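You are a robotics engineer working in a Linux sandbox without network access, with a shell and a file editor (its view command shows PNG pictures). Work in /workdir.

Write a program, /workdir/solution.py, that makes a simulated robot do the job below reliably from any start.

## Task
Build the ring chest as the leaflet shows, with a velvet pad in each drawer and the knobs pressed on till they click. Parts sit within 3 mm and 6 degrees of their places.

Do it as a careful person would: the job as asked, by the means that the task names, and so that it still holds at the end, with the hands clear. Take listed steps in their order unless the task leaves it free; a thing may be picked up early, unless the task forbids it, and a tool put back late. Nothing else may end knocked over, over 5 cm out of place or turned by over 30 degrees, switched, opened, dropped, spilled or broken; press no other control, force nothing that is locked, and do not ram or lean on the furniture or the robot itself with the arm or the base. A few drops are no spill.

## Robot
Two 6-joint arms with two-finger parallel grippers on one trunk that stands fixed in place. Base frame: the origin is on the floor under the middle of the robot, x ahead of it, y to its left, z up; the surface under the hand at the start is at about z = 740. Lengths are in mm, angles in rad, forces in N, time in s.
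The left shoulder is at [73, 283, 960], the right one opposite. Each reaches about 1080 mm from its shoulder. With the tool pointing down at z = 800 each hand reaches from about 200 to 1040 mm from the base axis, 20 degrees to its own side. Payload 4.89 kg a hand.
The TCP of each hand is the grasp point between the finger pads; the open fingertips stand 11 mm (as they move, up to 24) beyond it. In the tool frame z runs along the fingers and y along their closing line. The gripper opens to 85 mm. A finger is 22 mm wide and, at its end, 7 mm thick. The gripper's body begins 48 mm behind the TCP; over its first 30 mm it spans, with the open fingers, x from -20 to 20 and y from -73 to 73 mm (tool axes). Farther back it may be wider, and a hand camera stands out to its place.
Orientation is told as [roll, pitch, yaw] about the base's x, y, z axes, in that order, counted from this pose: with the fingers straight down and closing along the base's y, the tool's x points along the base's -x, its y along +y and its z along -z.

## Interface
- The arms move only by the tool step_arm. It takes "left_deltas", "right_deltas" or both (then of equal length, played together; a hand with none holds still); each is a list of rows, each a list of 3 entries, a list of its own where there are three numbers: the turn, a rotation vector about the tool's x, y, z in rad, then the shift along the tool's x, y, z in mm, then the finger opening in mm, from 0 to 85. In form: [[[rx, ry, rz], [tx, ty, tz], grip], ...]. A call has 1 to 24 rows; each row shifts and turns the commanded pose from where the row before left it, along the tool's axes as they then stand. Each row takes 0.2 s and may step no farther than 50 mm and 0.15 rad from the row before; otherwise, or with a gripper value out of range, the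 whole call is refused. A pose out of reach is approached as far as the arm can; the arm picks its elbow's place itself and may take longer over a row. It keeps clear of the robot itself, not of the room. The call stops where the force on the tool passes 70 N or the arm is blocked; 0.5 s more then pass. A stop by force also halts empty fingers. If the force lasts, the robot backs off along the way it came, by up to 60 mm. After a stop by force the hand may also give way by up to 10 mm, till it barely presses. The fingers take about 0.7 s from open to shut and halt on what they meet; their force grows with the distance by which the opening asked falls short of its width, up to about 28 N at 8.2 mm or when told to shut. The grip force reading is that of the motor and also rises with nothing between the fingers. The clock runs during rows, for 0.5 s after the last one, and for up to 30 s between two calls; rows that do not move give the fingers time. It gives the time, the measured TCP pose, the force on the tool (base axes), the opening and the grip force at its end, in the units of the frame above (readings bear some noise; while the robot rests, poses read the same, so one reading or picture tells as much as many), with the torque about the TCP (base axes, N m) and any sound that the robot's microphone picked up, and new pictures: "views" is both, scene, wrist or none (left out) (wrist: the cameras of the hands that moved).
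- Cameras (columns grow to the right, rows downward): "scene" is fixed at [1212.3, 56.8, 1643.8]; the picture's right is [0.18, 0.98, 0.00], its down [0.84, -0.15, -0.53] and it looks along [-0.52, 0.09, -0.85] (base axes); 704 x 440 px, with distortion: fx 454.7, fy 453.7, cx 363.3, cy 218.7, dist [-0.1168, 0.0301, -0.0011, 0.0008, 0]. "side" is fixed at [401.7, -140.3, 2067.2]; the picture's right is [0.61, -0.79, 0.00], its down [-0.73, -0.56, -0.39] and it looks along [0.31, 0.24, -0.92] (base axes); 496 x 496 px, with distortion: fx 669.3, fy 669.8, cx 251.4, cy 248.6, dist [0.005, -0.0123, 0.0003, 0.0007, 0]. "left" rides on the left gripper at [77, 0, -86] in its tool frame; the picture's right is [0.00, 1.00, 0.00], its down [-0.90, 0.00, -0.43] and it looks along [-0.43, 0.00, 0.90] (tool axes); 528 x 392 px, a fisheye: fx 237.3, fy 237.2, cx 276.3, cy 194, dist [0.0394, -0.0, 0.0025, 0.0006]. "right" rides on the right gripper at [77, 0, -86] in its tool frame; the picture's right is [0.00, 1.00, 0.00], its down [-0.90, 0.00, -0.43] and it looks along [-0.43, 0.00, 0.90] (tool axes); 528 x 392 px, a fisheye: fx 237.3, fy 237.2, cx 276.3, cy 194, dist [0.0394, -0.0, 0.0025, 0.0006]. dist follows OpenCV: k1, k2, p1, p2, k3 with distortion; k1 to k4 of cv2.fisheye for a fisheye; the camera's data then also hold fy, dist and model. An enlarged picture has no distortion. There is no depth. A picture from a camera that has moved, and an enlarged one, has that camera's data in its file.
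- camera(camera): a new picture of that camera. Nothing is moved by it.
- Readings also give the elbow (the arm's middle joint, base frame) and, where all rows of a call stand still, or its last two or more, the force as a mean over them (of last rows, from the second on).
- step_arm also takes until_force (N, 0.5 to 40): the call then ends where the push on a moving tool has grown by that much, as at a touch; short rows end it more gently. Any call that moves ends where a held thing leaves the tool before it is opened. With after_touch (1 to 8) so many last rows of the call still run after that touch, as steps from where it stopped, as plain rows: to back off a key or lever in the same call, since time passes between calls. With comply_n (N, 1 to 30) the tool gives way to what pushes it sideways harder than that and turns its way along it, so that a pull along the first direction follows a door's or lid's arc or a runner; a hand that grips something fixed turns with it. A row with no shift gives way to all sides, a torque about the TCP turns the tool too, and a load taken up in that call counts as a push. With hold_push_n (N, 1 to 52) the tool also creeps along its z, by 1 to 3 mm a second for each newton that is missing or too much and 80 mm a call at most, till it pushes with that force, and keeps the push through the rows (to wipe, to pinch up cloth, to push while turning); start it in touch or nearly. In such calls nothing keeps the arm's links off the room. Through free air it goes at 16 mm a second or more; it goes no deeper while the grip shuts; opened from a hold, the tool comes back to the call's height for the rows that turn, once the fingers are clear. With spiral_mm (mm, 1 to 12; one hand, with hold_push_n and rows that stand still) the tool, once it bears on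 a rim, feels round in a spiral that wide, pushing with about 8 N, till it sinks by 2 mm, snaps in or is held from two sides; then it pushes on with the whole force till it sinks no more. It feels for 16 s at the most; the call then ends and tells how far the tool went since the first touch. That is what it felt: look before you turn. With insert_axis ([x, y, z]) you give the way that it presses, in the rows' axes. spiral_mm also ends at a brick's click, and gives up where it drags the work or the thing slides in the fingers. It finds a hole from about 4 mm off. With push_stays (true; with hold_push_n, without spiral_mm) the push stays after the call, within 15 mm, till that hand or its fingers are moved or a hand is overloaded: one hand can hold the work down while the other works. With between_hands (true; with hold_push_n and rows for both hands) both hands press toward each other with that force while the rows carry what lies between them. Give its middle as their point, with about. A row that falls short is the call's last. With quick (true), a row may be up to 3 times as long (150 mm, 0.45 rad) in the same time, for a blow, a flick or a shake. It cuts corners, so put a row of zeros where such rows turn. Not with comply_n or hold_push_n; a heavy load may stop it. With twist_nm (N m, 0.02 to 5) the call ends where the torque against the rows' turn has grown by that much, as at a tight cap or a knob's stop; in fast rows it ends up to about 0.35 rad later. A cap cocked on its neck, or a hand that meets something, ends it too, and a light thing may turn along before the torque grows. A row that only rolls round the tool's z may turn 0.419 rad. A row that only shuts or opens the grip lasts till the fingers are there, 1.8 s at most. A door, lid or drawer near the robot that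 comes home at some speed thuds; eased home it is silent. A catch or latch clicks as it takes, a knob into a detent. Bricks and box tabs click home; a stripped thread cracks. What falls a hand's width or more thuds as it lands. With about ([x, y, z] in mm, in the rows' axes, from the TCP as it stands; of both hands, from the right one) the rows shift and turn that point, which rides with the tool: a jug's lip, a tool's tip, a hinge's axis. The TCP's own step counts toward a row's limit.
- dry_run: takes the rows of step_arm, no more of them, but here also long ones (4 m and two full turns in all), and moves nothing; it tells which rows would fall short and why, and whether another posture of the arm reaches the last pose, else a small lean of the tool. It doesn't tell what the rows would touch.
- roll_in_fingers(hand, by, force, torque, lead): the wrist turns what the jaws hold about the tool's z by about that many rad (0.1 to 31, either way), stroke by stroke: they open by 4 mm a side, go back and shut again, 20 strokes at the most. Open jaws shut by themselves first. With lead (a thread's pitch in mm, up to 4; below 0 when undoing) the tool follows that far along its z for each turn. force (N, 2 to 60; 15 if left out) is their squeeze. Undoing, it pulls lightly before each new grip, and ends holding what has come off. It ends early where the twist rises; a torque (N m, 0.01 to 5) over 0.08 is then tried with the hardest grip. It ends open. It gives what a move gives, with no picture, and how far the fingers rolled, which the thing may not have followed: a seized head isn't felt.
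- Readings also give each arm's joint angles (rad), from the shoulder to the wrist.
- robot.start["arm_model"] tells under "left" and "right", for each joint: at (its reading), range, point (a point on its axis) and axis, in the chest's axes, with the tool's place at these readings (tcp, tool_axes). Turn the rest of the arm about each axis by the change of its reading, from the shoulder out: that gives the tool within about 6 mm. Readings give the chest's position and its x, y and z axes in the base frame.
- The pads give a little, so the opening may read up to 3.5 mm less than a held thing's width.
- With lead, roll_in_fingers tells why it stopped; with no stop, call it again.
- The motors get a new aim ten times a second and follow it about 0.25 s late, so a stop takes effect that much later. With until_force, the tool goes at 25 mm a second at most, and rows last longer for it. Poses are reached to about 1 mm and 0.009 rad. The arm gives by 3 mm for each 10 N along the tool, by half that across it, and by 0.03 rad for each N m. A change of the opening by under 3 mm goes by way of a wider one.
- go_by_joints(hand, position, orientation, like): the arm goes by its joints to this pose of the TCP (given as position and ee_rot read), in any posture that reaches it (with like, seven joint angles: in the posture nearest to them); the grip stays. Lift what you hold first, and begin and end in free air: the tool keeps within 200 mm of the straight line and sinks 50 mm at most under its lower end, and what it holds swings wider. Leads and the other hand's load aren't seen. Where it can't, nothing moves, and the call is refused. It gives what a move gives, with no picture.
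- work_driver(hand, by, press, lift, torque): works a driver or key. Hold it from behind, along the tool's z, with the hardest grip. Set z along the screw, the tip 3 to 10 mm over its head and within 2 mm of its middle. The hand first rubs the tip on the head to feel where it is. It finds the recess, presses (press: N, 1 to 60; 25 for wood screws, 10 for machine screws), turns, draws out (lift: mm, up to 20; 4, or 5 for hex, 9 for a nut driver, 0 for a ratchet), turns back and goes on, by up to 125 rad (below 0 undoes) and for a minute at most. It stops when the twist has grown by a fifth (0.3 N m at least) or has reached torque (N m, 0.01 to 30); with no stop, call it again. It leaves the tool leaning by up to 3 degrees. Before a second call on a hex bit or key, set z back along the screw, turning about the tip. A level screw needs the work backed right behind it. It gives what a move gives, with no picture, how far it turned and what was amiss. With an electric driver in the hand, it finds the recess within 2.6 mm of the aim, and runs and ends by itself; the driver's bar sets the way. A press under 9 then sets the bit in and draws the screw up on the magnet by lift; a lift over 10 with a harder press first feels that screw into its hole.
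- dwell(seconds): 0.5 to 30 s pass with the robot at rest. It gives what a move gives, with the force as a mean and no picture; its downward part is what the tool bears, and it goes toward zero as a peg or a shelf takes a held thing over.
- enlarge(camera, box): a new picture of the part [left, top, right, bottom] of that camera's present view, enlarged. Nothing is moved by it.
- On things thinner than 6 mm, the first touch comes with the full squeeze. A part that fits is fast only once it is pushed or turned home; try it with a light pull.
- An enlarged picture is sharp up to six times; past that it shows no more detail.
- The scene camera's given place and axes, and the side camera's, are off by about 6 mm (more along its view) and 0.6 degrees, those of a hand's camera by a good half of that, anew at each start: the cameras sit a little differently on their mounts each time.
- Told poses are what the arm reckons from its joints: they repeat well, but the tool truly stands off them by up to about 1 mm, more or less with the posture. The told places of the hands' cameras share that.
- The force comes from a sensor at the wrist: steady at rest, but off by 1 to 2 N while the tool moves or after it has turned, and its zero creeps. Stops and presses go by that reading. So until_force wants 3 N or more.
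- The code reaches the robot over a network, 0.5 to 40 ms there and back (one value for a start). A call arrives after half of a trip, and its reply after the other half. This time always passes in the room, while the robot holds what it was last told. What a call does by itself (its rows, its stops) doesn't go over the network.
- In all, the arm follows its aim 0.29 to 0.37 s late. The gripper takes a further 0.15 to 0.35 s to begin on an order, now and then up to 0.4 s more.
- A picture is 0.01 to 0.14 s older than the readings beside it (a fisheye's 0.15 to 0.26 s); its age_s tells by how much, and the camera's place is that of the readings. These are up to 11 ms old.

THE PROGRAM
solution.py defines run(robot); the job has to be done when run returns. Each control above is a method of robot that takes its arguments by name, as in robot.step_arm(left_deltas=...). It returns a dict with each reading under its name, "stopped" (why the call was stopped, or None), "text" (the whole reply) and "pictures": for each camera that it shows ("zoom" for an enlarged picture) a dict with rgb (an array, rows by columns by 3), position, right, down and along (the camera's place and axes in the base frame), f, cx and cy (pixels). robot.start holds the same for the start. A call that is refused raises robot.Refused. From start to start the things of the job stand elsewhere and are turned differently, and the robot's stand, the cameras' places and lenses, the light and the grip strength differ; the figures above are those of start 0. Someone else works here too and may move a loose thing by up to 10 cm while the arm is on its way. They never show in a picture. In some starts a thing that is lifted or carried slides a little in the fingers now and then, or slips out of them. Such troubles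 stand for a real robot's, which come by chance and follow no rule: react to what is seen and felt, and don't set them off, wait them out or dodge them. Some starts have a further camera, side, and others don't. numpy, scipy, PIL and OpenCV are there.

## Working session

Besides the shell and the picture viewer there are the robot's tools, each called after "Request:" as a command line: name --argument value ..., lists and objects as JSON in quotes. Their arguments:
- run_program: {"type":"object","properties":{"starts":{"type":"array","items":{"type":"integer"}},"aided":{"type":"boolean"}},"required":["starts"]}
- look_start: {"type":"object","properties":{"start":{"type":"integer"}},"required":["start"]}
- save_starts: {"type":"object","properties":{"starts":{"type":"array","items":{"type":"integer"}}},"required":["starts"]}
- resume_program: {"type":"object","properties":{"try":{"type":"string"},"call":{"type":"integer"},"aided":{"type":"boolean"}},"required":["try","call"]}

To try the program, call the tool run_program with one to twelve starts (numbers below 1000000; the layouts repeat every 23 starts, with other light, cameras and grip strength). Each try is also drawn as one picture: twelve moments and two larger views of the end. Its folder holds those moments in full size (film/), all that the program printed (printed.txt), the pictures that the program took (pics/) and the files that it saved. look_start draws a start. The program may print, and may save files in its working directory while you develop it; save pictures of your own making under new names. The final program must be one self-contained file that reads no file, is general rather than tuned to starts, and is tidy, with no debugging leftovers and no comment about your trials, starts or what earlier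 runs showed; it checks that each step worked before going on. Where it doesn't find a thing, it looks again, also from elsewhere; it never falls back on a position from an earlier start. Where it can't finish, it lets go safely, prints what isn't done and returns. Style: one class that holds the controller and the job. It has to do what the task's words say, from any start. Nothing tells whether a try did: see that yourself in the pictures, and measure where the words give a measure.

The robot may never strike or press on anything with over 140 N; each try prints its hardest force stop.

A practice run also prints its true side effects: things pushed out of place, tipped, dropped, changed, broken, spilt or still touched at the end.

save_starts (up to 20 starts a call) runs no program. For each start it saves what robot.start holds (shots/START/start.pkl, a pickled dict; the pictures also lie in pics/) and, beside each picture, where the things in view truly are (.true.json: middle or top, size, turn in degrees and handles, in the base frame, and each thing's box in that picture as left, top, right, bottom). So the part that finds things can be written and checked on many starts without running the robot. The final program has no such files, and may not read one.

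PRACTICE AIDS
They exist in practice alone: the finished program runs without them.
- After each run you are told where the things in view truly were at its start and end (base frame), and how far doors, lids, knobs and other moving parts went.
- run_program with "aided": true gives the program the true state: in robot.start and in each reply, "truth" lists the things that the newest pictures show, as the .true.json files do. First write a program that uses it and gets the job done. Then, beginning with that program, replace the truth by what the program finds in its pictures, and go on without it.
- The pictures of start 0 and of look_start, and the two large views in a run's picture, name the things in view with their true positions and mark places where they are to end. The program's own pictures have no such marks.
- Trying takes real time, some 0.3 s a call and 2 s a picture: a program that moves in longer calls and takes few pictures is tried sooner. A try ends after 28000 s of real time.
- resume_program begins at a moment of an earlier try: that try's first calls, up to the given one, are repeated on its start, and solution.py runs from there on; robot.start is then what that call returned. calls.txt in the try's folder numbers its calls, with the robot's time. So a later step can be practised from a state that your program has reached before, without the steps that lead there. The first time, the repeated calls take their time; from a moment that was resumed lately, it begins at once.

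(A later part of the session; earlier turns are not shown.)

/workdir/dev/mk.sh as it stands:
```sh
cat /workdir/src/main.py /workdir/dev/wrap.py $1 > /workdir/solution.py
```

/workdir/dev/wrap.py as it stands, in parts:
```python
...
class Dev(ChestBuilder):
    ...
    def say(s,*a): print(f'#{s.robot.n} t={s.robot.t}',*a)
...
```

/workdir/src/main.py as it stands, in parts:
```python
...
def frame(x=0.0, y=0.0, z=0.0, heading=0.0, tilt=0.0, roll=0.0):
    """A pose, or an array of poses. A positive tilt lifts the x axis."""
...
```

```bash
cd /workdir; cut -c1-220 runs/037_start88/printed.txt | sed -n 8,40p; sh dev/mk.sh; cp src/main.py dev/main_038.py
```

```text
#100 t=218.4   fit1 case [1] match 0.99 d [ 0.17 -0.09 -0.03] [-0.03 -0.01  0.14]
#100 t=218.4 pick left green [769.23 371.72 764.93   3.84  25.    -0.  ]
#103 t=223.3   fit2 green [2] match 0.90 d [0.74 0.56 0.1 ] [ 0.   -0.   -0.02]
#105 t=226.7    touch left short [ 0.04 -0.36 -0.49] F [0.3, -0.3, -0.1] False 
#107 t=229.8     lifted, width 58.0 True
#112 t=246.7    touch right short [ 5.33 -1.7  11.47] F [-0.3, -0.5, 0.8] True [1.5, 1.5, -3.2]
#114 t=250.3   fit3 case [3] match 0.79 d [-0.24  0.02 -0.13] [ 0.    0.   -0.14]
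#115 t=250.3   fit4 drawer [4] match 0.77 d [-0.05  0.12 -0.05] [-0.16  0.17 -0.02]
#115 t=250.3   fit5 case [4] match 0.98 d [-0.29  0.15 -0.17] [ 0. -0.  0.]
#119 t=262.9   settled 4 [ 0.42  0.35 -0.16] [ 0.12 -0.14  0.03]
#120 t=262.9   fit6 drawer [5] match 0.85 d [-0.63  0.18 -2.2 ] [0.06 3.84 0.36]
#123 t=271.2   settled 3 [-0.18  0.21 -0.05] [ 0.02  0.32 -0.03]
#124 t=271.2   fit7 drawer [6] match 0.87 d [0.05 0.01 0.02] [ 0.03 -0.03  0.01]
#125 t=277.0    touch left short [ 0.64 -0.93  1.02] F [0.3, 0.2, -0.9] False [-0.4, -0.8, 8.6]
#130 t=287.3    touch left short [-1.68 -1.22  1.34] F [-0.6, 0.3, 0.2] True [0.2, -0.7, 8.7]
#137 t=301.3   fit8 case [7] match 0.99 d [ 0.97 -0.17 -0.17] [-0.08 -0.05 -0.07]
#137 t=301.3   fit9 green [7] match 0.76 d [-0.27  0.07  0.2 ] [-0.    0.02  0.36]
#137 t=301.3   fit10 knob [7] match 0.33 d [-0.11  0.21  0.09] [-0.  0.  0.]
#137 t=301.3   proud 0.3 green
                                                                                                                                                                                                                            
END 1 1 0 154
```

```bash
cd /workdir; cat > /tmp/r.py <<'E'
_sl=Dev.steps_left
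Dev.steps_left=lambda s:[x for x in _sl(s) if 'knob' not in x[0]]
_mv=Dev.move
def mv(s,h,c,*a,**k):
    if k.get('pace')==2.2: c=[frame(*-13.5*s.parts['case'][:3,0])@c[0]]
    return _mv(s,h,c,*a,**k)
Dev.move=mv
_ph=Dev.push_home
def ph(s,c,p): s.say('PUSH',c,p); _ph(s,c,p)
Dev.push_home=ph
E
sh dev/mk.sh /tmp/r.py
```

```text
(no output)
```

Request:
run_program --starts '[86,90,93]'

```text
start 86: the program ran to its end; ended at 679 s after 294 calls; force stops 0; side effects: none; picture: runs/038_start86/film.png
truly, at the start (base frame, mm): ring chest case middle [804.0, -37.0, 796.0], turned 12.0 degrees; ring drawer middle [754.0, 249.0, 755.0], turned -69.0 degrees; velvet ring pad middle [690.0, -120.0, 751.0], turned 168.0 degrees; ring drawer middle [803.0, 415.0, 755.0], turned -127.0 degrees; velvet ring pad middle [943.0, -168.0, 751.0], turned 7.0 degrees; ring drawer middle [927.0, 199.0, 755.0], turned -117.0 degrees; velvet ring pad middle [717.0, -297.0, 751.0], turned -171.0 degrees; brass drawer knob middle [946.0, 127.0, 748.0], turned -79.0 degrees; brass drawer knob middle [897.0, 72.0, 748.0], turned 78.0 degrees; brass drawer knob middle [720.0, -50.0, 748.0], turned 173.0 degrees
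truly, at the end (base frame, mm): ring chest case middle [846.0, -63.0, 796.0], turned -135.0 degrees; ring drawer middle [841.0, -58.0, 761.0], turned -135.0 degrees; velvet ring pad middle [843.0, -59.0, 760.0], turned 45.0 degrees; ring drawer middle [841.0, -58.0, 795.0], turned -135.0 degrees; velvet ring pad middle [843.0, -60.0, 829.0], turned -136.0 degrees; ring drawer middle [841.0, -58.0, 830.0], turned -135.0 degrees; velvet ring pad middle [843.0, -60.0, 794.0], turned -135.0 degrees; brass drawer knob middle [946.0, 127.0, 748.0], turned -79.0 degrees; brass drawer knob middle [897.0, 72.0, 748.0], turned 78.0 degrees; brass drawer knob middle [720.0, -50.0, 748.0], turned 173.0 degrees
                                                                                                                                                                                                                                                                                                                                                                                                                                                                                                                                                                                                                                                                                                                                                                                                                                                                                                                                                                                                                                                                                                                                                                                                                                                                                                                                                                                                                                                                                                                                                                                                                                                                                                                                                        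                                                                                                                                                                                                                                                                                                                                                                                                                                                                                                                                                                                                                                                                                                                                                                                                                             
END 3 3 0 757

start 90: the program ran to its end; ended at 807 s after 368 calls; force stops 0; side effects: none; picture: runs/038_start90/film.png
truly, at the start (base frame, mm): ring chest case middle [826.0, 63.0, 796.0], turned 12.0 degrees; ring drawer middle [870.0, 199.0, 755.0], turned -99.0 degrees; velvet ring pad middle [901.0, -195.0, 751.0], turned -109.0 degrees; ring drawer middle [729.0, 338.0, 755.0], turned -103.0 degrees; velvet ring pad middle [679.0, 166.0, 751.0], turned -173.0 degrees; ring drawer middle [875.0, 357.0, 755.0], turned -91.0 degrees; velvet ring pad middle [834.0, -75.0, 751.0], turned 55.0 degrees; brass drawer knob middle [920.0, 282.0, 748.0], turned 154.0 degrees; brass drawer knob middle [1015.0, 178.0, 748.0], turned 83.0 degrees; brass drawer knob middle [667.0, -5.0, 748.0], turned 104.0 degrees
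truly, at the end (base frame, mm): ring chest case middle [828.0, 57.0, 796.0], turned -121.0 degrees; ring drawer middle [822.0, 61.0, 761.0], turned -120.0 degrees; velvet ring pad middle [825.0, 59.0, 829.0], turned -121.0 degrees; ring drawer middle [822.0, 61.0, 795.0], turned -120.0 degrees; velvet ring pad middle [824.0, 59.0, 760.0], turned -120.0 degrees; ring drawer middle [822.0, 61.0, 830.0], turned -121.0 degrees; velvet ring pad middle [824.0, 60.0, 794.0], turned -121.0 degrees; brass drawer knob middle [920.0, 282.0, 748.0], turned 154.0 degrees; brass drawer knob middle [1015.0, 178.0, 748.0], turned 83.0 degrees; brass drawer knob middle [667.0, -5.0, 748.0], turned 104.0 degrees
                                                                                                                                                                                                                                                                                                                                                                                                                                                                                                                                                                                                                                                                                                                                                                                                                                                                                                                                                                                                                                                                                                                                                                                                                                                                                                                                                                                                                                                                                                                                                                                                                                                                                                                                                            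                                                                                                                                                                                                                                                                                                                                                                                                                                                                                                                                                                                                                                                                                                                                                                                                                         
END 3 3 0 872

start 93: the program ran to its end; ended at 705 s after 302 calls; force stops 0; side effects: none; picture: runs/038_start93/film.png
truly, at the start (base frame, mm): ring chest case middle [892.0, 157.0, 796.0], turned -70.0 degrees; ring drawer middle [720.0, 341.0, 755.0], turned -98.0 degrees; velvet ring pad middle [739.0, -205.0, 751.0], turned -67.0 degrees; ring drawer middle [854.0, 477.0, 755.0], turned -72.0 degrees; velvet ring pad middle [715.0, 98.0, 751.0], turned 60.0 degrees; ring drawer middle [905.0, 275.0, 755.0], turned -120.0 degrees; velvet ring pad middle [854.0, -140.0, 751.0], turned 60.0 degrees; brass drawer knob middle [791.0, 174.0, 748.0], turned 42.0 degrees; brass drawer knob middle [788.0, 8.0, 748.0], turned -64.0 degrees; brass drawer knob middle [709.0, -22.0, 748.0], turned 53.0 degrees
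truly, at the end (base frame, mm): ring chest case middle [903.0, 38.0, 796.0], turned -150.0 degrees; ring drawer middle [900.0, 44.0, 761.0], turned -150.0 degrees; velvet ring pad middle [901.0, 41.0, 829.0], turned -151.0 degrees; ring drawer middle [900.0, 44.0, 795.0], turned -150.0 degrees; velvet ring pad middle [901.0, 41.0, 760.0], turned 30.0 degrees; ring drawer middle [899.0, 44.0, 830.0], turned -150.0 degrees; velvet ring pad middle [901.0, 41.0, 794.0], turned 29.0 degrees; brass drawer knob middle [791.0, 174.0, 748.0], turned 42.0 degrees; brass drawer knob middle [788.0, 8.0, 748.0], turned -64.0 degrees; brass drawer knob middle [709.0, -22.0, 748.0], turned 53.0 degrees
                                                                                                                                                                                                                                                                                                                                                                                                                                                                                                                                                                                                                                                                                                                                                                                                                                                                                                                                                                                                                                                                                                                                                                                                                                                                                                                                                                                                                                                                                                                                                                                                                                                                                                                                                                   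                                                                                                                                                                                                                                                                                                                                                                                                                                                                                                                                                                                                                                                                                                                                                                                                                  
END 3 3 0 773
```

```bash
cd /workdir; ls runs | tail -20; grep -E "PUSH|Trouble|spiral|proud" runs/038_start*/printed.txt | head -40
```

```text
035_start82
035_start83
035_start84
035_start85
036_start74
036_start79
036_start86
036_start87
036_start88
036_start89
036_start90
036_start91
036_start92
036_start93
036_start94
036_start95
037_start88
038_start86
038_start90
038_start93
runs/038_start86/printed.txt:#103 t=230.3 PUSH green 48.23980280673322
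runs/038_start86/printed.txt:#113 t=248.4   proud 33.7 green
runs/038_start86/printed.txt:#113 t=248.4 PUSH green 33.674846856963654
runs/038_start86/printed.txt:#128 t=284.6   proud 0.1 green
runs/038_start86/printed.txt:#194 t=440.1 PUSH cream 48.1675414564092
runs/038_start86/printed.txt:#204 t=461.0   proud 0.6 cream
runs/038_start86/printed.txt:#204 t=461.0   proud 0.2 green
runs/038_start86/printed.txt:#282 t=645.3 PUSH pink 47.368154119891244
runs/038_start86/printed.txt:#292 t=666.4   proud 0.5 pink
runs/038_start86/printed.txt:#292 t=666.4   proud 0.6 cream
runs/038_start86/printed.txt:#292 t=666.4   proud 0.2 green
runs/038_start90/printed.txt:Trouble: the pad 2 slipped out of the fingers
runs/038_start90/printed.txt:#120 t=258.9 PUSH green 48.608280186236186
runs/038_start90/printed.txt:#130 t=277.0   proud 32.1 green
runs/038_start90/printed.txt:#130 t=277.0 PUSH green 32.05532556475612
runs/038_start90/printed.txt:#145 t=312.6   proud 0.2 green
runs/038_start90/printed.txt:#221 t=479.8 PUSH cream 47.902860050328655
runs/038_start90/printed.txt:#231 t=497.4   proud 31.2 cream
runs/038_start90/printed.txt:#231 t=497.4 PUSH cream 31.18833878161206
runs/038_start90/printed.txt:#246 t=533.4   proud 0.4 cream
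runs/038_start90/printed.txt:#246 t=533.4   proud 0.2 green
runs/038_start90/printed.txt:Trouble: the pad 0 slipped out of the fingers
runs/038_start90/printed.txt:#342 t=743.6 PUSH pink 48.25336234166033
runs/038_start90/printed.txt:#352 t=761.5   proud 30.2 pink
runs/038_start90/printed.txt:#352 t=761.5 PUSH pink 30.181441763179237
runs/038_start90/printed.txt:#367 t=797.0   proud 0.1 pink
runs/038_start90/printed.txt:#367 t=797.0   proud 0.3 cream
runs/038_start90/printed.txt:#367 t=797.0   proud 0.1 green
runs/038_start93/printed.txt:#100 t=221.2 PUSH green 48.34340965843842
runs/038_start93/printed.txt:#110 t=242.0   proud 30.3 green
runs/038_start93/printed.txt:#110 t=242.0 PUSH green 30.264454484140515
runs/038_start93/printed.txt:#125 t=278.8   proud 0.1 green
runs/038_start93/printed.txt:#188 t=433.4 PUSH cream 48.63033729323337
runs/038_start93/printed.txt:#198 t=452.3   proud 30.2 cream
runs/038_start93/printed.txt:#198 t=452.3 PUSH cream 30.23932698087043
runs/038_start93/printed.txt:#214 t=491.1   proud 0.4 cream
runs/038_start93/printed.txt:#214 t=491.1   proud 0.2 green
runs/038_start93/printed.txt:#276 t=639.1 PUSH pink 49.542648998493135
runs/038_start93/printed.txt:#286 t=657.9   proud 30.4 pink
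runs/038_start93/printed.txt:#286 t=657.9 PUSH pink 30.449216247900154
```

```bash
cd /workdir; sed -n 1,520p src/main.py
```

```text
"""Builds the ring chest: a pad in each drawer, the drawers in the case, the knobs on.

Poses are 4 x 4 matrices in mm, angles in degrees. A part's origin is the middle of its
underside, and its x points from the front to the back. A hand's origin is its TCP, its y
the closing line and its z the way back to the wrist. A block is a box, given as the map
from the cube -1..1 onto it.
"""
import contextlib
import itertools

import cv2
import numpy as np
from numpy.linalg import inv, norm
from scipy.ndimage import gaussian_filter1d
from scipy.optimize import least_squares
from scipy.sparse.csgraph import dijkstra
from scipy.spatial import ConvexHull, KDTree
from scipy.spatial.transform import Rotation


def frame(x=0.0, y=0.0, z=0.0, heading=0.0, tilt=0.0, roll=0.0):
    """A pose, or an array of poses. A positive tilt lifts the x axis."""
    values = np.stack(np.broadcast_arrays(x, y, z, roll, np.negative(tilt), heading), -1)
    flat = values.reshape(-1, 6).astype(float)
    poses = np.tile(np.eye(4), (len(flat), 1, 1))
    poses[:, :3, :3] = Rotation.from_euler("xyz", flat[:, 3:], degrees=True).as_matrix()
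    poses[:, :3, 3] = flat[:, :3]
    return poses.reshape(values.shape[:-1] + (4, 4))


def coordinates(pose):
    """The arguments of frame that give this pose."""
    roll, pitch, heading = Rotation.from_matrix(pose[:3, :3]).as_euler("xyz", degrees=True)
    return np.array([*pose[:3, 3], heading, -pitch, roll])


def heading_of(pose):
    """The heading of a pose whose y is level, however it is tilted."""
    return np.degrees(np.arctan2(-pose[0, 1], pose[1, 1]))


def twist(motion):
    """The pose made by a rotation vector in rad and a shift."""
    pose = np.eye(4)
    pose[:3, :3] = Rotation.from_rotvec(motion[:3]).as_matrix()
    pose[:3, 3] = motion[3:]
    return pose


def turn_of(pose):
    return Rotation.from_matrix(pose[:3, :3]).as_rotvec()


def apply(pose, points):
    return points @ np.swapaxes(pose[..., :3, :3], -1, -2) + pose[..., None, :3, 3]


def unit(vectors):
    return vectors / (norm(vectors, axis=-1, keepdims=True) + 1e-12)


def lattice(x0, x1, y0, y1, spacing):
    x, y = np.mgrid[x0:x1:spacing, y0:y1:spacing]
    return np.stack([x, y, 0.0 * x], -1)


def block(x0, x1, y0, y1, z0, z1):
    box = np.diag([abs(x1 - x0) / 2, abs(y1 - y0) / 2, abs(z1 - z0) / 2, 1.0])
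    box[:3, 3] = (x0 + x1) / 2, (y0 + y1) / 2, (z0 + z1) / 2
    return box


def swell(blocks, margin):
    grown = np.array(blocks, float).reshape(-1, 4, 4)
    grown[:, :3, :3] *= 1 + margin / norm(grown[:, :3, :3], axis=1, keepdims=True)
    return grown


def gaps(first, second):
    """For each of the first blocks, a lower bound of its distance to the second, at most 20 mm."""
    first, second = np.reshape(first, (-1, 4, 4)), np.reshape(second, (-1, 4, 4))
    apart = second[None, :, :3, 3] - first[:, None, :3, 3]
    spans = abs(first[:, None, :3, :3]).sum(3) + abs(second[None, :, :3, :3]).sum(3)
    i, j = np.nonzero((abs(apart) - spans).max(2) < 20)
    a, b = first[i, :3, :3], second[j, :3, :3]
    rows_a, rows_b = a.swapaxes(1, 2), b.swapaxes(1, 2)
    skew = np.cross(rows_a[:, :, None], rows_b[:, None]).reshape(-1, 9, 3)
    axes = unit(np.concatenate([rows_a, rows_b, skew], 1))
    free = abs(axes @ apart[i, j, :, None])[..., 0] - abs(axes @ a).sum(2) - abs(axes @ b).sum(2)
    least = np.full(len(first), 20.0)
    np.minimum.at(least, i, free.max(1))
    return least


def underside(blocks):
    """The height of each block's lowest corner."""
    return blocks[..., 2, 3] - abs(blocks[..., 2, :3]).sum(-1)


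def hidden(eye, points, blocks):
    """Which points lie in or behind one of the blocks."""
    into = inv(blocks)
    start = apply(into, eye[None])
    ray = apply(into, points) - start + 1e-12
    low, high = (-1 - start) / ray, (1 - start) / ray
    enter, leave = np.minimum(low, high).max(2), np.maximum(low, high).min(2)
    return ((enter < leave) & (enter < 1) & (leave > 0)).any(0)


def slab(x0, x1, y0, y1, z0, z1, bevel):
    """The corners of a box with bevelled edges."""
    box = block(x0, x1, y0, y1, z0, z1)
    return np.vstack([box[:3, 3] + CUBE * (box.diagonal()[:3] - bevel * (1 - axis))
                      for axis in np.eye(3)])


def lathe(*profile):
    """The corners of a solid of revolution, from pairs of radius and height."""
    angles = np.linspace(0, 2 * np.pi, 36, endpoint=False)
    return np.array([[r * np.cos(a), r * np.sin(a), z] for r, z in profile for a in angles])


CUBE = np.array(list(itertools.product((-1.0, 1.0), repeat=3)))
FILLED_CUBE = np.array(list(itertools.product(np.linspace(-1, 1, 9), repeat=3)))
TOOL = np.diag([-1.0, 1.0, -1.0, 1.0])
DOWN = np.array([0.0, 0.0, -1.0])
SIDES = {"left": 1, "right": -1}
OTHER = {"left": "right", "right": "left"}

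# The leaflet's drawers from the bottom up, and each one's place in the case.
SLOTS = {"green": frame(-4.1, 0, 6.0), "cream": frame(-4.1, 0, 40.4), "pink": frame(-4.1, 0, 74.8)}
PAD_SEAT = frame(z=3.0)
KNOB_SEAT = frame(-39.0, 0, 15.0, tilt=90)
LID_TOP = 111.2

WALL = ((0, 3), (2.5, 3), (2.5, 29), (1.5, 30), (0, 30))
SOLIDS = {
    "case": [slab(-43.5, 43.5, -43, 43, 0, 6, 1), slab(-43.5, 40.5, -37, 37, 106.2, LID_TOP, 1),
             slab(-43.5, 34.9, -32.7, -29.7, 6, 106.2, 0.5),
             slab(-43.5, 34.9, 29.7, 32.7, 6, 106.2, 0.5),
             slab(34.9, 37.9, -32.7, 32.7, 6, 106.2, 0.5),
             slab(-43.5, 34.9, -29.7, 29.7, 37.4, 40.4, 0.5),
             slab(-43.5, 34.9, -29.7, 29.7, 71.8, 74.8, 0.5)],
    "drawer": [slab(-39, 39, -29, 29, 0, 3, 0.5)]
    + [np.array([(x, s * (29 - d), z) for x in (-39, 39) for d, z in WALL]) for s in (-1, 1)]
    + [np.array([(s * (39 - d), y, z) for y in (-26.5, 26.5) for d, z in WALL]) for s in (-1, 1)]
    + [apply(KNOB_SEAT, lathe((2, 0), (2, 5), (1, 6)))],
    "pad": [slab(-35.7, 35.7, -25.7, 25.7, 0, 7, 1.6)]
    + [slab(x - 9.75, x + 9.75, -9, 9, 5.3, 22, 3.4) for x in (-20, 0, 20)],
    "knob": [lathe((6, 0), (6, 1.55), (4.6, 2.55)), lathe((4.6, 2.55), (4.6, 5)),
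             lathe((4.6, 5), (7.5, 7), (7.5, 14), (6, 15.55))],
}
BULK = {
    "case": np.array([block(-43.5, 43.5, -43, 43, 0, 6), block(-43.5, 40.5, -37, 37, 6, LID_TOP)]),
    "drawer": np.array([block(-39, 39, -29, 29, 0, 30), block(-45, -39, -2, 2, 13, 17)]),
    "pad": np.array([block(-35.7, 35.7, -25.7, 25.7, 0, 7), block(-30, 30, -9, 9, 7, 22)]),
    "knob": np.array([block(-7.5, 7.5, -7.5, 7.5, 0, 15.6)]),
}
WALLS = np.array([block(-39, -36.5, -29, 29, 0, 30), block(36.5, 39, -29, 29, 0, 30),
                  block(-39, 39, -29, -26.5, 0, 30), block(-39, 39, 26.5, 29, 0, 30)])
CORES = {"case": block(-42, 36, -31, 31, 2, 108), "drawer": block(-37, 37, -27, 27, 2, 28),
         "pad": block(-34, 34, -24, 24, 2, 5)}
FRONT = block(-39, -39, -24, 24, 5, 25)
FORECOURT = block(-140, 45, -48, 48, 0, 110)

# What the fingers close on, along a part's x and along its y.
WIDTHS = {"case": (84, 74), "drawer": (78, 58), "pad": (59.5, 18), "knob": (15, 15)}
# How much narrower they are told to close. Their full force would dent the case, and could
# squeeze a round knob out at speed.
SQUEEZE = {"case": 5, "drawer": 10, "pad": 10, "knob": 3.4}
# Hand poses in the part's frame.
DRAWER_GRIPS = [frame(-27.1, 0, 25.0, tilt=25), frame(-28.7, 0, 25.1, tilt=33)]
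PAD_GRIPS = [frame(0, 0, 33), frame(-4.4, 0, 34.8, tilt=12), frame(-9.5, 0, 35.4, tilt=24),
             frame(4.4, 0, 34.8, tilt=-12)]
KNOB_GRIPS = [frame(11.3, 0, 26.4, tilt=-50)]
# Where the hands look at the table from, as x, y and tilt: at first, and if a part is missing.
LOOKOUTS = [{"left": [(790, 190, 8), (790, 430, 8)], "right": [(790, -40, 8), (790, -280, 8)]},
            {"left": [(680, 120, 0), (850, 300, 0), (780, 560, 0)],
             "right": [(680, -60, 0), (850, -180, 0), (780, -480, 0)]}]
FRONT_VIEW = frame(-215, 0, 175, tilt=25) @ frame(77, 0, -86)
ORBIT = frame(heading=[-70, 0, 70, 0, 0, -55, 55], tilt=[10, 32, 10, -12, 0, 28, 28]) @ frame(z=90)
PUSH = frame(-60.2, 0, 30.3, tilt=30)
WORK = np.concatenate([frame([-95, -33]) @ DRAWER_GRIPS[0],
                       KNOB_SEAT @ frame([0, 24], 0, [0, 18]) @ KNOB_GRIPS[0]])
GRIPS = {
    "case": [frame(heading=h) @ frame(0, 0, 108.7, tilt=t)
             for t in (0, 15, 30, 42) for h in (0, 180)],
    "drawer": DRAWER_GRIPS + [frame(heading=h) @ frame(-t / 5, 0, 25, tilt=t)
                              for t in (0, 25) for h in (0, 180)],
    "pad": PAD_GRIPS + [frame(-14, 0, 35, tilt=38)] + [frame(heading=90) @ grip for grip in (
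        frame(0, 0, 28), frame(-6, 0, 30.5, tilt=20), frame(-11, 0, 30.7, tilt=38))],
    "knob": KNOB_GRIPS,
}
# A fallen knob's poses over the place of its head.
LYING = frame(z=7.5, tilt=90) @ frame(z=-10.5)
UPTURNED = frame(z=15.55, tilt=180)
# The ways to right it: how it rests and how it is to rest next, each with the fingertips' pose.
RIGHTING = [(LYING, frame(0, 0, 4.3, 0, 12), frame(), frame(-5.7, 0, 12.3, 0, -64)),
            (LYING, frame(0, 0, 4.3, 180, 12), LYING, frame(0, 0, 5.3, 180, 12)),
            (UPTURNED, frame(-7, 0, 11.5, 0, -60), LYING, frame(6.5, 0, 7.5, 180, 30))]
# Turns about a part's own z that leave it the same.
SYMMETRY = {"case": [0], "drawer": [0], "pad": [0, 180], "knob": range(0, 360, 15)}

# How far a fit may turn (rad) and shift (mm) a part, as standard deviations.
LOOSE = np.array([0.01, 0.01, 0.1, 10, 10, 10])
ON_TABLE = np.array([1e-6, 1e-6, 0.3, 10, 10, 0.3])
UNTURNED = np.array([1e-6, 1e-6, 1e-6, 10, 10, 0.3])
UPRIGHT = np.array([0.002, 0.002, 0.3, 10, 10, 2.0])
NUDGED = np.array([1e-4, 1e-4, 0.006, 3, 2, 0.4])
IN_HAND = np.array([0.006, 0.3, 0.006, 5, 0.3, 5])
PINCHED = np.array([0.006, 0.06, 0.006, 5, 0.3, 5])
IN_DRAWER = np.array([0.01, 0.01, 0.01, 0.5, 0.5, 0.4])
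IN_SLOT = np.array([0.001, 0.001, 0.01, 5, 0.7, 0.3])
ON_STUD = np.array([0.001, 0.001, 0.001, 0.5, 0.5, 0.5])
RESTRAINT = 0.004
# How far a hand's camera may sit from its told place, in the same terms.
MOUNTING = np.array([0.006, 0.006, 0.006, 4, 4, 6])

# Sideways offsets in mm for one try after another at a stud.
MISSES = np.array([(0, 0), (0, 0), (0, 1), (0, -1), (1, 0), (-1, 0)])
NEARBY = frame([0, 8, -8, 0, 0], [0, 0, 0, 8, -8])
AWAY = frame(5000)
HOVER = 70.0
CARRY_HEIGHTS = (8, 20, 32, 46, 72, 100, 128)
MARGIN = 4.0
# The second hand's force on the lid in N, and the share of its height that the case gives per N.
LIGHT_HOLD, FIRM_HOLD = 9, 16
GIVE = 0.0013
PATIENCE = 12


def grip_from(rest, tips):
    """The grip on a knob that rests so, with the fingertips at this pose."""
    return inv(rest) @ tips @ frame(z=24)


def lowered(colour, force):
    """A drawer's place in the case, whose walls give a little under a force on the lid."""
    return frame(z=-GIVE * force * SLOTS[colour][2, 3]) @ SLOTS[colour]


class ChestBuilder:
    """The two arms, what their cameras have found, and the steps of the leaflet."""

    def __init__(self, robot):
        self.robot = robot
        self.reading = dict(robot.start)
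        self.aim = {hand: self.pose(hand) for hand in SIDES}
        self.opening = {hand: 85.0 for hand in SIDES}
        self.level = {hand: 740.0 for hand in SIDES}
        self.mount, self.base, self.gain, self.tint = {}, {}, {}, {}
        for hand in SIDES:
            picture = robot.start["pictures"][hand]
            camera = np.eye(4)
            axes = np.transpose([picture[key] for key in ("right", "down", "along")])
            camera[:3, :3] = Rotation.from_matrix(axes).as_matrix()
            camera[:3, 3] = picture["position"]
            self.mount[hand] = inv(self.pose(hand)) @ camera
            self.gain[hand] = 160 / np.percentile(picture["rgb"].mean(2), 75)
            self.base[hand] = np.add(robot.start["chest position"],
                                     robot.start["arm_model"][hand]["point"][0])
        self.edges = {}
        self.calibrated = set()
        self.sampled = {hand: 0 for hand in SIDES}
        self.parts = {}
        self.held = {}
        self.leaflet = np.zeros((0, 4, 4))
        self.table = None
        self.worker = None
        self.hold = 0
        self.filled, self.lined, self.shelved, self.closed, self.knobbed = (set() for _ in range(5))
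        self.origin = {}

    # ------------------------------------------------------------------ the job

    def run(self):
        for _ in range(len(self.steps_left()) + PATIENCE):
            if not self.steps_left():
                break
            try:
                self.survey()
                self.calibrate()
                self.take_step()
            except (RuntimeError, self.robot.Refused) as trouble:
                print("Trouble:", trouble)
            self.withdraw()
        for what, _, _ in self.steps_left():
            print("Not done:", what)

    def steps_left(self):
        """The leaflet's steps that are still to do, in its order."""
        steps = []
        for colour in SLOTS:
            if colour not in self.lined:
                steps.append((f"the pad in the {colour} drawer", self.line_drawer, colour))
            if colour not in self.closed:
                steps.append((f"the {colour} drawer in the case", self.shelve_drawer, colour))
        return steps + [(f"the knob on the {colour} drawer", self.mount_knob, colour)
                        for colour in SLOTS if colour not in self.knobbed]

    def take_step(self):
        if self.worker is None:
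            side = sum(self.parts[colour][1, 3] for colour in SLOTS if colour in self.parts)
            self.worker = "left" if side >= 0 else "right"
        _, action, colour = self.steps_left()[0]
        action(colour)

    def line_drawer(self, colour):
        """Lowers a pad into the drawer."""
        if colour in self.filled:
            self.check_lining(colour)
            return

        def seats(hand, grip):
            for seat in PAD_SEAT @ frame(heading=SYMMETRY["pad"]):
                poses = frame(z=[0, 35, HOVER]) @ self.part(colour) @ seat @ grip
                if self.is_clear(hand, poses, 23, skip=[colour]):
                    yield seat

        def suits(hand, grip):
            return bool(list(seats(hand, grip)))

        self.make_way(lambda: any(suits(hand, grip) for hand in SIDES for grip in PAD_GRIPS),
                      [colour])
        hand = self.fetch(self.loose("pad", self.parts[colour]), PAD_GRIPS, suits)
        seat = next(seats(hand, inv(self.held[hand][1])), None)
        if seat is None:
            raise RuntimeError("the pad can't be brought to the drawer")
        for beyond in (45, 25, 0):
            stand = self.carrying(hand, self.parts[colour] @ seat @ frame(beyond, 0, 42))
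            if self.is_clear(hand, stand[None], 23, margin=8, travelling=True):
                break
        self.travel(hand, stand)
        view = self.look(hand, self.bulk(colour), self.load(hand))
        self.check_held(hand, view)
        seat = self.locate(colour, view) @ seat
        self.align(hand, seat @ frame(z=32), [0, 0, 4], 0.8)
        self.move(hand, [frame(z=-33) @ self.aim[hand]], pace=4, until_force=4)
        height = (inv(seat) @ self.pose(hand) @ self.held[hand][1])[2, 3]
        if height > 9:
            self.move(hand, [frame(z=42 - height) @ self.aim[hand]])
            raise RuntimeError(f"the pad stopped {height:.0f} mm above the drawer's floor")
        self.release(hand, 23)
        self.move(hand, [frame(z=HOVER) @ self.aim[hand]])
        self.filled.add(colour)
        self.check_lining(colour, hand)

    def check_lining(self, colour, hand=None):
        """Looks whether the pad lies flat on the drawer's floor."""
        if hand is None:
            self.make_way(lambda: any(self.takers(colour)))
            hand, pose, grip = next(self.takers(colour))
            self.park(OTHER[hand])
            self.travel(hand, pose @ grip @ frame(z=HOVER), 85)
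        view = self.look(hand, self.bulk(colour))
        drawer = self.locate(colour, view)
        if self.fit("pad", drawer @ PAD_SEAT, view, IN_DRAWER, 1.5, drawer @ WALLS)[1] < 0.3:
            raise RuntimeError(f"the pad doesn't lie flat in the {colour} drawer")
        self.lined.add(colour)

    def shelve_drawer(self, colour):
        """Slides the drawer into its slot and pushes it home."""
        self.arrange_case()
        if colour not in self.shelved:
            proud = self.insert_drawer(colour)
            self.push_home(colour, proud)
        self.close_drawers()

    def insert_drawer(self, colour):
        """Feels the drawer half way into its slot and lets it go. Gives how far it stands out."""
        def outside():
            return -(inv(self.slot(colour)) @ self.pose(hand) @ self.held[hand][1])[0, 3]

        self.look_at_front()
        hand = self.fetch([colour], DRAWER_GRIPS, lambda taker, grip: taker == self.worker)
        stand = self.carrying(hand, self.slot(colour) @ frame(-94, 0, -1.5))
        self.travel(hand, stand)
        self.hold_case(LIGHT_HOLD)
        for _ in range(4):
            view = self.look(hand, self.load(hand), self.bulk("case"))
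            self.check_held(hand, view)
            inward = self.locate("case", view, NUDGED)[:3, 0]
            self.align(hand, self.slot(colour) @ frame(-82, 0, 0.4), -5 * inward, 0.4)
            ahead = frame(*47 * inward) @ self.aim[hand]
            self.move(hand, [ahead], pace=2.2, until_force=5)
            if outside() > 71:
                self.press(hand, inward, 3, rest=3, spiral_mm=2)
            proud = outside()
            if proud < 50:
                break
            self.move(hand, [frame(*-54 * inward) @ ahead, stand], pace=8, rest=3)
        else:
            raise RuntimeError(f"the {colour} drawer meets something on its way in")
        self.release(hand, 68)
        self.shelved.add(colour)
        self.move(hand, [frame(*-50 * inward) @ frame(z=6) @ self.aim[hand]])
        return proud

    def push_home(self, colour, proud):
        """Pushes the drawer's front with the fingertips, one on each side of the stud."""
        before, home, after = self.slot(colour) @ frame([-proud - 24, 3, -30]) @ PUSH
        self.travel(self.worker, before, 26)
        self.hold_case(LIGHT_HOLD)
        self.move(self.worker, [home], pace=4, until_force=5)
        self.move(self.worker, [after])

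    def close_drawers(self):
        """Looks whether the drawers are home with their knobs on, and pushes in any that isn't."""
        for _ in range(5):
            view = self.look_at_front()
            for colour in reversed([colour for colour in SLOTS if colour in self.shelved]):
                self.closed.discard(colour)
                proud = self.standing_out(colour, view)
                if proud > 1.8:
                    self.push_home(colour, proud)
                    break
                self.closed.add(colour)
            else:
                return
        raise RuntimeError("a drawer doesn't go home")

    def standing_out(self, colour, view):
        """How far a drawer stands out of its slot. Also notes whether it has its knob."""
        home = self.slot(colour)
        drawer = self.locate_front(colour, view, home @ frame(-np.arange(0, 42, 4)), IN_SLOT, 2.5)
        if self.fit("knob", drawer @ KNOB_SEAT, view, ON_STUD, 1, self.insides())[1] < 0.55:
            self.knobbed.discard(colour)
        return -(inv(home) @ drawer)[0, 3]

    def mount_knob(self, colour):
        """Presses a knob on the drawer's stud while the other hand holds the case down."""
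        self.arrange_case()
        self.close_drawers()
        knobs = self.loose("knob", self.parts["case"])
        hand = self.fetch(knobs, KNOB_GRIPS, lambda taker, grip: taker == self.worker)
        for miss in MISSES:
            self.travel(hand, self.carrying(hand, self.slot(colour) @ KNOB_SEAT @ frame(24, 0, 18)))
            self.hold_case(FIRM_HOLD)
            view = self.look(hand, self.bulk("case"))
            inward = self.locate("case", view, NUDGED)[:3, 0]
            drawer = self.locate_front(colour, view, self.slot(colour), IN_SLOT / 4, 1)
            self.grip(hand, 5)
            self.check_held(hand)
            poised = self.spun(hand, drawer @ KNOB_SEAT @ frame(*miss, 9))
            self.align(hand, poised, -4 * inward, 0.5)
            pressed = frame(*14 * inward) @ self.aim[hand]
            if "snap" in self.move(hand, [pressed], pace=2, until_force=9)["text"]:
                break
            self.move(hand, [frame(*-23 * inward) @ pressed], pace=6)
        else:
            raise RuntimeError(f"the knob doesn't click on the {colour} drawer")
        self.release(hand, 26)
        self.move(hand, [frame(*-25 * inward) @ self.aim[hand]], pace=10)
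        self.knobbed.add(colour)
        self.closed.discard(colour)
        self.close_drawers()

    def spun(self, hand, knob):
        """The knob's pose, spun about its axis so that the hand holding it is level."""
        poses = knob @ frame(heading=np.arange(-30, 30, 0.25))
        return poses[abs((poses @ inv(self.held[hand][1]))[:, 2, 1]).argmin()]

    # ------------------------------------------------------------------ the case

    def slot(self, colour):
        return self.part("case") @ lowered(colour, self.hold)

    def insides(self):
        return self.parts["case"] @ block(-41.5, 43, -39, 39, 1, LID_TOP - 3)[None]

    def hold_pose(self):
        """Where the second hand can bear on the lid, or None."""
        hand, case = OTHER[self.worker], self.parts["case"]
        lid = (case @ frame(z=LID_TOP))[:3, 3]
        work = self.body(self.worker, self.slot("pink") @ WORK, 15)
        for tilt, turn in itertools.product((0, 12, 24), (0, -40, -80, 40)):
            heading = self.bearing(hand, lid) + turn * SIDES[hand]
            tips = frame(*lid, heading) @ frame(z=11 * np.sin(np.radians(tilt)), tilt=tilt)
            pose = tips @ frame(z=23.5)
            poses = frame(z=[-10, 25]) @ pose
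            if (self.is_clear(hand, poses, 30, skip=["case"])
                    and gaps(self.body(hand, poses, 30), work).min() >= 10):
                return pose
        return None

    def hold_case(self, force):
        """The second hand bears on the lid, so that the light case stays where it was seen."""
        if self.hold:
            return
        hand, pose = OTHER[self.worker], self.hold_pose()
        if pose is None:
            raise RuntimeError("the second hand can't reach the case")
        self.travel(hand, frame(z=12) @ pose, 30)
        self.hold = force
        if self.move(hand, [frame(z=-12) @ pose], pace=3, until_force=4)["stopped"]:
            self.press(hand, DOWN, force, rest=15, push_stays=True)
        if abs(self.pose(hand)[2, 3] - pose[2, 3]) > 9:
            raise RuntimeError("the lid wasn't felt under the fingers")
        case, view = self.parts["case"], self.look(hand, self.bulk("case"))
        seen = self.supposing("case", case, lambda: self.locate("case", view))
        if norm((seen - case)[:2, 3]) > 8:
            raise RuntimeError("the case has been moved")

    def leave_case(self):
        """Takes the second hand off the lid."""
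        if self.hold:
            hand = OTHER[self.worker]
            above = frame(z=40) @ self.pose(hand)
            if self.move(hand, [above], pace=6)["stopped"]:
                self.move(hand, [above], pace=6)
            self.aim[hand] = self.pose(hand)
            self.hold = 0

    def is_workable(self, margin=MARGIN):
        """Whether the hands could do the rest of the job with the case standing as it does."""
        case = self.part("case")
        if self.inland(apply(case @ FORECOURT, CUBE)).min() < margin:
            return False
        if gaps(case @ FORECOURT, self.others("case")).min() < margin:
            return False
```

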